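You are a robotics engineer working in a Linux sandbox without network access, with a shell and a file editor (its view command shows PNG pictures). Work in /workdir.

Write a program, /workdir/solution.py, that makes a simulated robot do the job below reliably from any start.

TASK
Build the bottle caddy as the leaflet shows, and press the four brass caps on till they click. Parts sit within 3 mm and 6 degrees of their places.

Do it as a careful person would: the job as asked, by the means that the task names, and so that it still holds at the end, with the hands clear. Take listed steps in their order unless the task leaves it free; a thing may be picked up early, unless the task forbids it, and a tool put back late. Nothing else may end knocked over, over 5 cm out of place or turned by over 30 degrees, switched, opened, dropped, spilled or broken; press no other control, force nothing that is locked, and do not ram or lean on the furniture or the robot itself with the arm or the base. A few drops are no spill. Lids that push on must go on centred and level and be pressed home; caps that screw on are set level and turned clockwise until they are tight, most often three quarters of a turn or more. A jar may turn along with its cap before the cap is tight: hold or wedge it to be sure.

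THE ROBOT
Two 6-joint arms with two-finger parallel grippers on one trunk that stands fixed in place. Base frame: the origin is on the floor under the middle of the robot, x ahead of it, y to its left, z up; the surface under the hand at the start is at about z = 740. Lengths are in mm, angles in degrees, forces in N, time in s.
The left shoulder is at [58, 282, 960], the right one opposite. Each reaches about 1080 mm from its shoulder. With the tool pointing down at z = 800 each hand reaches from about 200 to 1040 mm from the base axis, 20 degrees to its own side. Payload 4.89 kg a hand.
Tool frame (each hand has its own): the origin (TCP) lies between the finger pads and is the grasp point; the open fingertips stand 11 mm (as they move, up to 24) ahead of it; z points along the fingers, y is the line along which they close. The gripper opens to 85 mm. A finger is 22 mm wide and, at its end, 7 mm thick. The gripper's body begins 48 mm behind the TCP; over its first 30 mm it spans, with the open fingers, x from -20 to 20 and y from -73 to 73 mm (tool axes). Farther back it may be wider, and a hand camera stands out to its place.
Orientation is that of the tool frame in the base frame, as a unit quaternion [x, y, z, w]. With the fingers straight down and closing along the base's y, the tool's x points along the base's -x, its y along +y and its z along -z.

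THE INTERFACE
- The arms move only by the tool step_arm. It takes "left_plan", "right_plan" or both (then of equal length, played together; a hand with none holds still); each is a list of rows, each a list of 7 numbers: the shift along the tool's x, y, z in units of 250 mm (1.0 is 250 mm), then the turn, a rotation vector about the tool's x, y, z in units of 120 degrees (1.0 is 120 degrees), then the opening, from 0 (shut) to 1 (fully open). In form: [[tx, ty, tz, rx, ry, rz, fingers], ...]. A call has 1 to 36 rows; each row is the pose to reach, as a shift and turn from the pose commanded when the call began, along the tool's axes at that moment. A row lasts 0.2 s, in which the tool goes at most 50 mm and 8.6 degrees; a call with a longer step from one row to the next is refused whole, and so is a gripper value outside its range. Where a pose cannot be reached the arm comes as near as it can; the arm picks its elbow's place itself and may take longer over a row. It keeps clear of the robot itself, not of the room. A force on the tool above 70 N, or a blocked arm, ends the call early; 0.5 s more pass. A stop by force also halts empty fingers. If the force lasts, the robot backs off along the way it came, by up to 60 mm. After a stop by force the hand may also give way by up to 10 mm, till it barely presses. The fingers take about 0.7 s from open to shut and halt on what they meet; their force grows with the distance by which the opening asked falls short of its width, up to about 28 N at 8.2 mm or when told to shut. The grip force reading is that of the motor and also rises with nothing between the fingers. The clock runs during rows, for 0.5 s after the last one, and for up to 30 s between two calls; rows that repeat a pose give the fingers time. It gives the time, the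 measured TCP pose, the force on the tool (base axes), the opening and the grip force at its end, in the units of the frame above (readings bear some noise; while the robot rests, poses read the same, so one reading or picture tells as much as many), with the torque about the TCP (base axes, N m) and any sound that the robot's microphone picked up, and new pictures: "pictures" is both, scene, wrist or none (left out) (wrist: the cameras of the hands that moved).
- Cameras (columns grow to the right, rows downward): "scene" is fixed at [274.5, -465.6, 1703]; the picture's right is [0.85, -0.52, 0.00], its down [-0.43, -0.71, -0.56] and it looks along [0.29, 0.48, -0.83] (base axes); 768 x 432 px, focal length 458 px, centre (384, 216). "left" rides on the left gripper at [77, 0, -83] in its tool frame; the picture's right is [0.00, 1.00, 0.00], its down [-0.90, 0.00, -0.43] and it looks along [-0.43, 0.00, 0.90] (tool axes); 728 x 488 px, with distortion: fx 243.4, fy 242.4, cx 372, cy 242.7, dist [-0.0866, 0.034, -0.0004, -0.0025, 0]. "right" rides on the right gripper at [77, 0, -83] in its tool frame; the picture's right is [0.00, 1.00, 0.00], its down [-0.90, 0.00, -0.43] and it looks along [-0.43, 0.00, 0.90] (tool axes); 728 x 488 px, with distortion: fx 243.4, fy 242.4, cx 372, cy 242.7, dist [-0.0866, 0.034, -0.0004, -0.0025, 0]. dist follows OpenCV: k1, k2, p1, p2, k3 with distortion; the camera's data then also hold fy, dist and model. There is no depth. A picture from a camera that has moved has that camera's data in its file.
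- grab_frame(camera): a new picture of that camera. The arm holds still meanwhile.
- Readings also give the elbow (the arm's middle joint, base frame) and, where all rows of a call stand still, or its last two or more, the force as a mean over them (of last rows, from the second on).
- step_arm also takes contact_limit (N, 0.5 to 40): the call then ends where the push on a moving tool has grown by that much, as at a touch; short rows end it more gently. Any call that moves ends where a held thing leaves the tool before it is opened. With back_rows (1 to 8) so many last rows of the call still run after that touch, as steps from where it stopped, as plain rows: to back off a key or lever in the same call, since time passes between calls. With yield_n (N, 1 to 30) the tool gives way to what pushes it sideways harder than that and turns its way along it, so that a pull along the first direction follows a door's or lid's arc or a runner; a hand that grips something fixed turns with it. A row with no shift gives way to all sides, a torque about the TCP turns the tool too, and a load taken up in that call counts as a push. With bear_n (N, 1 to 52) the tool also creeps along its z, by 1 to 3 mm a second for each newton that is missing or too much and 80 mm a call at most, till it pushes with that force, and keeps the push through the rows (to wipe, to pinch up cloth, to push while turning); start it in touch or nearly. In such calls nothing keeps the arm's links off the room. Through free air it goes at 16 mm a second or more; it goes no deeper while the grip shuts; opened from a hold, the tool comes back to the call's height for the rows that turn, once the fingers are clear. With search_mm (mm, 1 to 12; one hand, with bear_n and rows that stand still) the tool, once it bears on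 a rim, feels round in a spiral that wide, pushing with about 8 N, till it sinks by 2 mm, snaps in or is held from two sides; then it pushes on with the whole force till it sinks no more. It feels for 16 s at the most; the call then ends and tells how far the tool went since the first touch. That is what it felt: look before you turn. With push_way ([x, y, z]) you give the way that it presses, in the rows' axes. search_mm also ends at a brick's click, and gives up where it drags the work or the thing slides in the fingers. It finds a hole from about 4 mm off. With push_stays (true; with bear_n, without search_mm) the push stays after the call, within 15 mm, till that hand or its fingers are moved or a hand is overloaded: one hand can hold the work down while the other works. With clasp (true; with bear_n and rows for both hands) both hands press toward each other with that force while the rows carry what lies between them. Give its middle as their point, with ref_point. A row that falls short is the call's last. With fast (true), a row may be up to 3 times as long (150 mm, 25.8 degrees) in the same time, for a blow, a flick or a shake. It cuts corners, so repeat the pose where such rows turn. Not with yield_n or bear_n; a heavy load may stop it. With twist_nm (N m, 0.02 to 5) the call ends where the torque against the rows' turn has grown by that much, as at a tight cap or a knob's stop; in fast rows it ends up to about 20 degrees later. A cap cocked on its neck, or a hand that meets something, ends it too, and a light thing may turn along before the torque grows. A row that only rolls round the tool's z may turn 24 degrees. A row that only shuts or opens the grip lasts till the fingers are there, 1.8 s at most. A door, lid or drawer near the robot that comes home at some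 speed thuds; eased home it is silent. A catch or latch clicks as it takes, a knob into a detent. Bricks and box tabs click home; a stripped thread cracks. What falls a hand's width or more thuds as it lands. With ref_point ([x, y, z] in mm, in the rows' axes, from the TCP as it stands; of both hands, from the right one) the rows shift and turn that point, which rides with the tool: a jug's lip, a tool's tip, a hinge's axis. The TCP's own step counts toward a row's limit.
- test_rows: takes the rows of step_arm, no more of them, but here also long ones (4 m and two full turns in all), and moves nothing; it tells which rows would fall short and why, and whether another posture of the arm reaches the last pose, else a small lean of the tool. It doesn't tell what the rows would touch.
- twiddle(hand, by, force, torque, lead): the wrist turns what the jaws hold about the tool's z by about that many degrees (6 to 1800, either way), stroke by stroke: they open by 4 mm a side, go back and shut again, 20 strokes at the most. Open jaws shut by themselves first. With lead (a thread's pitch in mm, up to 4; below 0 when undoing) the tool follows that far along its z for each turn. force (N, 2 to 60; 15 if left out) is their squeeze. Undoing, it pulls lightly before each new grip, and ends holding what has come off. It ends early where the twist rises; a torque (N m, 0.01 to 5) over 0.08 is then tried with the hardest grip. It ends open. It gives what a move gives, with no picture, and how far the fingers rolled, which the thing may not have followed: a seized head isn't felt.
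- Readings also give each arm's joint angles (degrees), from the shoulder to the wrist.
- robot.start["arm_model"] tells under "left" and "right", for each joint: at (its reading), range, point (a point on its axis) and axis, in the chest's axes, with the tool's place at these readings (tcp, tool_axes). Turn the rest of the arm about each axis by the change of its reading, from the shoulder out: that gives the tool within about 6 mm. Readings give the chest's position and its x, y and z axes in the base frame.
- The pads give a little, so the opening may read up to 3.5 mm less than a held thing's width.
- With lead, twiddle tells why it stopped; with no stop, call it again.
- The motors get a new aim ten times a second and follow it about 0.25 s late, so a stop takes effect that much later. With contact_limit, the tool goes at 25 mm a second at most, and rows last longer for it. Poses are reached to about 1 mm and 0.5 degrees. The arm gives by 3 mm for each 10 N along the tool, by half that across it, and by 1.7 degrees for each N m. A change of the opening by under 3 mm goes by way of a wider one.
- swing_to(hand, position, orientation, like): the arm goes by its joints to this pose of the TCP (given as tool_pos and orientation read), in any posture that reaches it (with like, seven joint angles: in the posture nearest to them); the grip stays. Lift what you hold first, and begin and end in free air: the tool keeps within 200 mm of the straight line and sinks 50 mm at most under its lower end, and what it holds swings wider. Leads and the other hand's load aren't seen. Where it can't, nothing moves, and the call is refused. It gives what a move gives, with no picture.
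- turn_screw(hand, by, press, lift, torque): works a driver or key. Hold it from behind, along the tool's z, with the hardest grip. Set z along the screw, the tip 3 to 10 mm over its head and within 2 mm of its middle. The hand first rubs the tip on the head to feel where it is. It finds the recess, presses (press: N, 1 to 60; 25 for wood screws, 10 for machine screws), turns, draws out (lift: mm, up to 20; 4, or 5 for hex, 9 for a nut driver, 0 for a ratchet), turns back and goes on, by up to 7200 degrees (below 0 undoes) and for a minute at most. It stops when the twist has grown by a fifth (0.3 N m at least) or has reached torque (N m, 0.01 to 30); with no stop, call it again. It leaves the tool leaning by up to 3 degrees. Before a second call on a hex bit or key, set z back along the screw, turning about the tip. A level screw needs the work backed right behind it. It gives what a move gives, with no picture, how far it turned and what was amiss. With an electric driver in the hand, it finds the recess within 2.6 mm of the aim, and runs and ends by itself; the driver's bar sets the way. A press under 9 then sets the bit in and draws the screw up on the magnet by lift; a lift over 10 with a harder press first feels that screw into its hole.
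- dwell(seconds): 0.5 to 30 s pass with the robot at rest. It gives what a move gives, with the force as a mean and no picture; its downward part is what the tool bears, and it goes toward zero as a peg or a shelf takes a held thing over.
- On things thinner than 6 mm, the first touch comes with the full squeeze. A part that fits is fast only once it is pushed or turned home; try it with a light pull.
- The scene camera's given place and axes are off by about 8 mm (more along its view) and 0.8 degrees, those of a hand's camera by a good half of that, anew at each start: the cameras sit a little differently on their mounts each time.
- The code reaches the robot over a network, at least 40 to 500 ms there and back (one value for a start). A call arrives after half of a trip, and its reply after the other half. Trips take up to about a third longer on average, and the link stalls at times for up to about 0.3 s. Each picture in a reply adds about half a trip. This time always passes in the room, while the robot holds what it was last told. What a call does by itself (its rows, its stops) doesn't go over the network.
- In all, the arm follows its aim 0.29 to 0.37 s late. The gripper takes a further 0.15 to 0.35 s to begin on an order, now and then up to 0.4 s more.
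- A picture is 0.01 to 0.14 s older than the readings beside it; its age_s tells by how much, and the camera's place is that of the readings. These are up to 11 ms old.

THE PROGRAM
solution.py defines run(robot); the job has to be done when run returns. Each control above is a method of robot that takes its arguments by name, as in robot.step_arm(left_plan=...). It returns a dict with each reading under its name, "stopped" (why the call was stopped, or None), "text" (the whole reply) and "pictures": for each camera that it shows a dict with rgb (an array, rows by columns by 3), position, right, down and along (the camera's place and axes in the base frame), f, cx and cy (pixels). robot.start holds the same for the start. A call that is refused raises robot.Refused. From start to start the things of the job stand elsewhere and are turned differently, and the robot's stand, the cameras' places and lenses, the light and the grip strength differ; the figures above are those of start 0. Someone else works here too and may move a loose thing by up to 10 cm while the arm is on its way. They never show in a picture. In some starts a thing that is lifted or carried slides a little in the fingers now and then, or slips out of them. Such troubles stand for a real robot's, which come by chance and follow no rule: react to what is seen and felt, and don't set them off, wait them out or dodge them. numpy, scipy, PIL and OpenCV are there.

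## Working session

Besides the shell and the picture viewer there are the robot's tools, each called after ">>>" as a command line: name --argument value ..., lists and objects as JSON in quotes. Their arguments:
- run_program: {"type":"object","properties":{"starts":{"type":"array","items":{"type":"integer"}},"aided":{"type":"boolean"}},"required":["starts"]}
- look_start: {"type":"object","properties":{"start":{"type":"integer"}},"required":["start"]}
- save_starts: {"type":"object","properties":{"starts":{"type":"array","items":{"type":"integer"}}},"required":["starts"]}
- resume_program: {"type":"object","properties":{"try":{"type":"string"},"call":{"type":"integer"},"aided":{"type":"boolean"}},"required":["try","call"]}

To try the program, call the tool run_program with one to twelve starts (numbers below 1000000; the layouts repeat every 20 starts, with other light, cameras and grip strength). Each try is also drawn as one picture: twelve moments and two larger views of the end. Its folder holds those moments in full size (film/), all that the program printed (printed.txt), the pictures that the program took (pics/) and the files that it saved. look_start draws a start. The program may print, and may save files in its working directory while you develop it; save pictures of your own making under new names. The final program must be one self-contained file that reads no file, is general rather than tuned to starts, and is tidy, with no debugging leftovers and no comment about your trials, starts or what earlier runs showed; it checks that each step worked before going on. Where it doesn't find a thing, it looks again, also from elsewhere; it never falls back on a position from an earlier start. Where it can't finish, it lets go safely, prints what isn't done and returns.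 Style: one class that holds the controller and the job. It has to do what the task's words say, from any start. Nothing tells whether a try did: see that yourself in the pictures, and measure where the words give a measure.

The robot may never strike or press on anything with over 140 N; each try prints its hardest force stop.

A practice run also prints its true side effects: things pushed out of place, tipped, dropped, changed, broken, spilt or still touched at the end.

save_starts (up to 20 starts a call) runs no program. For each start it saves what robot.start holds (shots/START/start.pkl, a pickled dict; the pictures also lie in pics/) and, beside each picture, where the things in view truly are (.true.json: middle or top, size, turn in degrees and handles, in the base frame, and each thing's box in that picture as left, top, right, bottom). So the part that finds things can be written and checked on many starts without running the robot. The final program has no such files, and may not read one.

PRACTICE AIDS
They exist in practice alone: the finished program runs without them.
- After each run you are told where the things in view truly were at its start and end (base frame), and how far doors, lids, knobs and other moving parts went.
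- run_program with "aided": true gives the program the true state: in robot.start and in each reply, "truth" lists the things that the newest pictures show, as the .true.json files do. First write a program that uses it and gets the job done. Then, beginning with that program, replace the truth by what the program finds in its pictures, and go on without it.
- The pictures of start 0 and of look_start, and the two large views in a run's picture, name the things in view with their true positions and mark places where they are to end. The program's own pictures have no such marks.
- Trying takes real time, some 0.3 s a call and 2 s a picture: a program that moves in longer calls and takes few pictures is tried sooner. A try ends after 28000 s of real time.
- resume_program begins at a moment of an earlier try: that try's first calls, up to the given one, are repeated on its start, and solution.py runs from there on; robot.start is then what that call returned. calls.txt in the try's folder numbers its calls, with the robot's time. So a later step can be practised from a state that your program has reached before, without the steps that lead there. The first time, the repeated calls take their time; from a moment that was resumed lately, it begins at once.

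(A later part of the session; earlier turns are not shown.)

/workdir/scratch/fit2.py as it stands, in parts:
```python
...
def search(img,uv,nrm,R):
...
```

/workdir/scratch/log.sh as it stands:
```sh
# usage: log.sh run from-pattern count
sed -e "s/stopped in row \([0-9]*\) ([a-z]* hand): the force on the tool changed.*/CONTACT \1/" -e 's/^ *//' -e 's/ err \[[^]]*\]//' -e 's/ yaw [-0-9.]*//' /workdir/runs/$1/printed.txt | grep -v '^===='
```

>>> run_program --starts '[21,29,33,38]' --aided true

```text
start 21: the program ran to its end; ended at 156 s after 69 calls; force stops 0; side effects: none; picture: runs/009_start21/film.png
truly, at the start (base frame, mm): caddy base middle [644.0, -30.0, 750.0], turned -4.0 degrees; corner post middle [520.0, -200.0, 811.0], turned 90.0 degrees; corner post middle [580.0, -200.0, 811.0], turned 90.0 degrees; corner post middle [640.0, -200.0, 811.0], turned 90.0 degrees; corner post middle [700.0, -200.0, 811.0], turned 90.0 degrees; slotted divider middle [610.0, 195.0, 789.0], turned 0.0 degrees; short side middle [610.0, 269.0, 794.0], turned 0.0 degrees; long side middle [610.0, 343.0, 794.0], turned 0.0 degrees; slotted divider middle [610.0, 232.0, 789.0], turned 0.0 degrees; short side middle [610.0, 306.0, 794.0], turned 0.0 degrees; long side middle [610.0, 380.0, 794.0], turned 0.0 degrees; handle board middle [610.0, 417.0, 850.0], turned 0.0 degrees; long rail middle [578.0, -386.0, 748.0], turned 2.0 degrees; short rail middle [612.0, -257.0, 748.0], turned -1.0 degrees; long rail middle [710.0, -457.0, 748.0], turned -1.0 degrees; short rail middle [646.0, -321.0, 748.0], turned -170.0 degrees
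truly, at the end (base frame, mm): caddy base middle [644.0, -30.0, 750.0], turned -4.0 degrees; corner post middle [520.0, -200.0, 811.0], turned 90.0 degrees; corner post middle [580.0, -200.0, 811.0], turned 90.0 degrees; corner post middle [640.0, -200.0, 811.0], turned 90.0 degrees; corner post middle [700.0, -200.0, 811.0], turned 90.0 degrees; slotted divider middle [640.0, -34.0, 788.0], turned -94.0 degrees; short side middle [610.0, 269.0, 794.0], turned 0.0 degrees; long side middle [610.0, 343.0, 794.0], turned 0.0 degrees; slotted divider middle [610.0, 232.0, 789.0], turned 0.0 degrees; short side middle [610.0, 306.0, 794.0], turned 0.0 degrees; long side middle [610.0, 380.0, 794.0], turned 0.0 degrees; handle board middle [610.0, 417.0, 850.0], turned 0.0 degrees; long rail middle [578.0, -386.0, 748.0], turned 2.0 degrees; short rail middle [612.0, -257.0, 748.0], turned -1.0 degrees; long rail middle [710.0, -457.0, 748.0], turned -1.0 degrees; short rail middle [646.0, -321.0, 748.0], turned -170.0 degrees
=============================================================================================================================================================================================================================================================================================================================================================================================================================================================================================================================================================================================================================================================================================================================================================================================================================================================================================================================================================================================================================================================================================================================================================================================================================================================================================================================================================================================================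======================================================================================================================================================================================================================================================================================================================================================================================================================================================================================================================================================================================================================================================================================================================================================================================================================================================================================================================================================================================================================================================================================================================================================================================

start 29: the program ran to its end; ended at 1245 s after 661 calls; force stops 0; side effects: none; picture: runs/009_start29/film.png
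truly, at the start (base frame, mm): caddy base middle [601.0, -6.0, 750.0], turned -90.0 degrees; corner post middle [470.0, -200.0, 811.0], turned 90.0 degrees; corner post middle [530.0, -200.0, 811.0], turned 90.0 degrees; corner post middle [590.0, -200.0, 811.0], turned 90.0 degrees; corner post middle [650.0, -200.0, 811.0], turned 90.0 degrees; slotted divider middle [560.0, 195.0, 789.0], turned 0.0 degrees; short side middle [560.0, 269.0, 794.0], turned 0.0 degrees; long side middle [560.0, 343.0, 794.0], turned 0.0 degrees; slotted divider middle [560.0, 232.0, 789.0], turned 0.0 degrees; short side middle [560.0, 306.0, 794.0], turned 0.0 degrees; long side middle [560.0, 380.0, 794.0], turned 0.0 degrees; handle board middle [560.0, 417.0, 850.0], turned 0.0 degrees; long rail middle [740.0, -204.0, 748.0], turned 92.0 degrees; short rail middle [600.0, -247.0, 748.0], turned 1.0 degrees; long rail middle [720.0, -456.0, 748.0], turned 167.0 degrees; short rail middle [615.0, -309.0, 748.0], turned 2.0 degrees
truly, at the end (base frame, mm): caddy base middle [601.0, -6.0, 750.0], turned -90.0 degrees; corner post middle [521.0, -123.0, 811.0], turned -1.0 degrees; corner post middle [681.0, -124.0, 811.0], turned 90.0 degrees; corner post middle [682.0, 111.0, 811.0], turned -180.0 degrees; corner post middle [521.0, 111.0, 811.0], turned -90.0 degrees; slotted divider middle [601.0, 32.0, 792.0], turned 0.0 degrees; short side middle [601.0, 111.0, 804.0], turned 0.0 degrees; long side middle [681.0, -6.0, 804.0], turned -90.0 degrees; slotted divider middle [601.0, -44.0, 792.0], turned 0.0 degrees; short side middle [600.0, -123.0, 804.0], turned 0.0 degrees; long side middle [522.0, -6.0, 804.0], turned 90.0 degrees; handle board middle [601.0, -6.0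, 860.0], turned -90.0 degrees; long rail middle [521.0, -6.0, 858.0], turned 90.0 degrees; short rail middle [602.0, 112.0, 858.0], turned 180.0 degrees; long rail middle [682.0, -6.0, 858.0], turned -90.0 degrees; short rail middle [601.0, -123.0, 858.0], turned 0.0 degrees
===========================================================================================================================================================================================================================================================================================================================================================================================================================================================================================================================================================================================================================================================================================================================================================================================================================================================================================================================================================================================================================================================================================================================================================================================================================================================================================================================================================================================================================================================================================================================================================================================================================================================================================================================================================================================================================================================================================================================================================================================================================================================================================================================================================================================================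========================================================================================================================================================================================================================================================================================================================================================================================

start 33: the program ran to its end; ended at 318 s after 180 calls; force stops 0; side effects: none; picture: runs/009_start33/film.png
truly, at the start (base frame, mm): caddy base middle [662.0, 155.0, 750.0], turned -88.0 degrees; corner post middle [570.0, -50.0, 811.0], turned 90.0 degrees; corner post middle [630.0, -50.0, 811.0], turned 90.0 degrees; corner post middle [690.0, -50.0, 811.0], turned 90.0 degrees; corner post middle [750.0, -50.0, 811.0], turned 90.0 degrees; slotted divider middle [660.0, 345.0, 789.0], turned 0.0 degrees; short side middle [660.0, 419.0, 794.0], turned 0.0 degrees; long side middle [660.0, 493.0, 794.0], turned 0.0 degrees; slotted divider middle [660.0, 382.0, 789.0], turned 0.0 degrees; short side middle [660.0, 456.0, 794.0], turned 0.0 degrees; long side middle [660.0, 530.0, 794.0], turned 0.0 degrees; handle board middle [660.0, 567.0, 850.0], turned 0.0 degrees; long rail middle [772.0, -198.0, 748.0], turned -178.0 degrees; short rail middle [811.0, -19.0, 748.0], turned 78.0 degrees; long rail middle [665.0, -264.0, 748.0], turned -5.0 degrees; short rail middle [577.0, -400.0, 748.0], turned 18.0 degrees
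truly, at the end (base frame, mm): caddy base middle [661.0, 156.0, 750.0], turned -88.0 degrees; corner post middle [570.0, -50.0, 811.0], turned 90.0 degrees; corner post middle [630.0, -50.0, 811.0], turned 90.0 degrees; corner post middle [690.0, -50.0, 811.0], turned 90.0 degrees; corner post middle [750.0, -50.0, 811.0], turned 90.0 degrees; slotted divider middle [660.0, 194.0, 792.0], turned 2.0 degrees; short side middle [660.0, 419.0, 794.0], turned 0.0 degrees; long side middle [660.0, 493.0, 794.0], turned 0.0 degrees; slotted divider middle [663.0, 110.0, 794.0], turned 3.0 degrees; short side middle [660.0, 456.0, 794.0], turned 0.0 degrees; long side middle [660.0, 530.0, 794.0], turned 0.0 degrees; handle board middle [660.0, 567.0, 850.0], turned 0.0 degrees; long rail middle [772.0, -198.0, 748.0], turned -178.0 degrees; short rail middle [635.0, -125.0, 748.0], turned 180.0 degrees; long rail middle [665.0, -264.0, 748.0], turned -5.0 degrees; short rail middle [577.0, -400.0, 748.0], turned 18.0 degrees
================================================================================================================================================================================================================================================================================================================================================================================================================================================================================================================================================================================================================================================================================================================================================================================================================================================================================================================================================================================================================================================================================================================================================================================================================================================================================================================================================================================================================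===================================================================================================================================================================================================================================================================================================================================================================================================================================================================================================================================================================================================================================================================================================================================================================================================================================================================================================================================================================================================================================================================================================================================================================================

start 38: the program ran to its end; ended at 1115 s after 599 calls; force stops 0; side effects: none; picture: runs/009_start38/film.png
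truly, at the start (base frame, mm): caddy base middle [571.0, 39.0, 750.0], turned 18.0 degrees; corner post middle [420.0, -150.0, 811.0], turned 90.0 degrees; corner post middle [480.0, -150.0, 811.0], turned 90.0 degrees; corner post middle [540.0, -150.0, 811.0], turned 90.0 degrees; corner post middle [600.0, -150.0, 811.0], turned 90.0 degrees; slotted divider middle [510.0, 245.0, 789.0], turned 0.0 degrees; short side middle [510.0, 319.0, 794.0], turned 0.0 degrees; long side middle [510.0, 393.0, 794.0], turned 0.0 degrees; slotted divider middle [510.0, 282.0, 789.0], turned 0.0 degrees; short side middle [510.0, 356.0, 794.0], turned 0.0 degrees; long side middle [510.0, 430.0, 794.0], turned 0.0 degrees; handle board middle [510.0, 467.0, 850.0], turned 0.0 degrees; long rail middle [509.0, -314.0, 748.0], turned -2.0 degrees; short rail middle [325.0, -178.0, 748.0], turned -81.0 degrees; long rail middle [614.0, -380.0, 748.0], turned 5.0 degrees; short rail middle [544.0, -267.0, 748.0], turned 0.0 degrees
truly, at the end (base frame, mm): caddy base middle [571.0, 39.0, 750.0], turned 18.0 degrees; corner post middle [435.0, 80.0, 811.0], turned -72.0 degrees; corner post middle [483.0, -73.0, 812.0], turned 18.0 degrees; corner post middle [707.0, -1.0, 811.0], turned 108.0 degrees; corner post middle [658.0, 151.0, 811.0], turned -162.0 degrees; slotted divider middle [607.0, 50.0, 792.0], turned -72.0 degrees; short side middle [683.0, 75.0, 804.0], turned -72.0 degrees; long side middle [547.0, 116.0, 804.0], turned 18.0 degrees; slotted divider middle [534.0, 27.0, 792.0], turned -73.0 degrees; short side middle [459.0, 3.0, 804.0], turned -72.0 degrees; long side middle [595.0, -37.0, 804.0], turned 18.0 degrees; handle board middle [570.0, 39.0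, 860.0], turned 17.0 degrees; long rail middle [595.0, -38.0, 858.0], turned -162.0 degrees; short rail middle [682.0, 75.0, 858.0], turned -72.0 degrees; long rail middle [546.0, 116.0, 858.0], turned 17.0 degrees; short rail middle [459.0, 3.0, 858.0], turned -72.0 degrees
===========================================================================================================================================================================================================================================================================================================================================================================================================================================================================================================================================================================================================================================================================================================================================================================================================================================================================================================================================================================================================================================================================================================================================================================================================================================================================================================================================================================================================================================================================================================================================================================================================================================================================================================================================================================================================================================================================================================================================================================================================================================================================================================================================================================================================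========================================================================================================================================================================================================================================================================================================================================================================================
```

```bash
cd /workdir; cat > scratch/notes.sh <<'E'
# usage: notes.sh run-number
for d in /workdir/runs/$1_start*; do echo "--- $(basename $d): $(grep -v '^====' $d/printed.txt | tail -1 | cut -c1-70)"; grep '^!!' $d/printed.txt | cut -c4-${2:-200} | grep -v 'relay long side'; done
E
sh scratch/notes.sh 009
```

```text
--- 009_start21: 
156.3 divider TROUBLE it slipped out of the fingers
Traceback (most recent call last):
--- 009_start29: The caddy is built and all four caps clicked.
114.8 divider relay short rail early
165.7 divider SLID [-0.9 0.1 5.9 -0.0 -1.1 0.0]
168.3 divider SLID [-2.2 -0.0 -2.3 0.0 -0.7 0.0]
182.2 divider relay short rail early
225.5 post relay short rail early
289.4 post relay short rail early
543.7 long side SLID [-0.5 -0.1 0.3 0.0 -1.7 -0.0]
912.9 short rail stuck at 7.3
932.4 short rail stuck at 7.5
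953.2 short rail stuck at 7.8
1032.9 short rail stuck at 7.8
1180.9 cap stuck at 10.8
1208.0 cap not reached [-5.2 0.1 4.6] [-0.1 0.0 -0.1]
--- 009_start33: 
107.4 divider relay short rail early
171.2 divider relay cap early
216.9 divider SLID [0.0 -0.0 0.1 -0.0 -2.0 0.0]
246.0 divider SLID [-1.1 0.0 1.3 -0.0 -2.7 -0.0]
248.6 divider SLID [-0.3 0.0 6.5 -0.0 -0.1 -0.0]
264.5 divider TROUBLE it does not sit well
306.1 divider TROUBLE it does not sit well
317.7 divider TROUBLE it slipped out of the fingers
Traceback (most recent call last):
--- 009_start38: The caddy is built and all four caps clicked.
27.4 survey survey (-60, 70)
406.0 post SLID [0.7 -0.2 4.3 -0.1 -0.4 -0.0]
495.7 long side SLID [4.7 -0.1 0.4 -0.1 -5.6 0.1]
723.1 long rail SLID [-0.7 0.0 1.8 -0.0 1.6 0.1]
917.3 short rail stuck at 5.8
```

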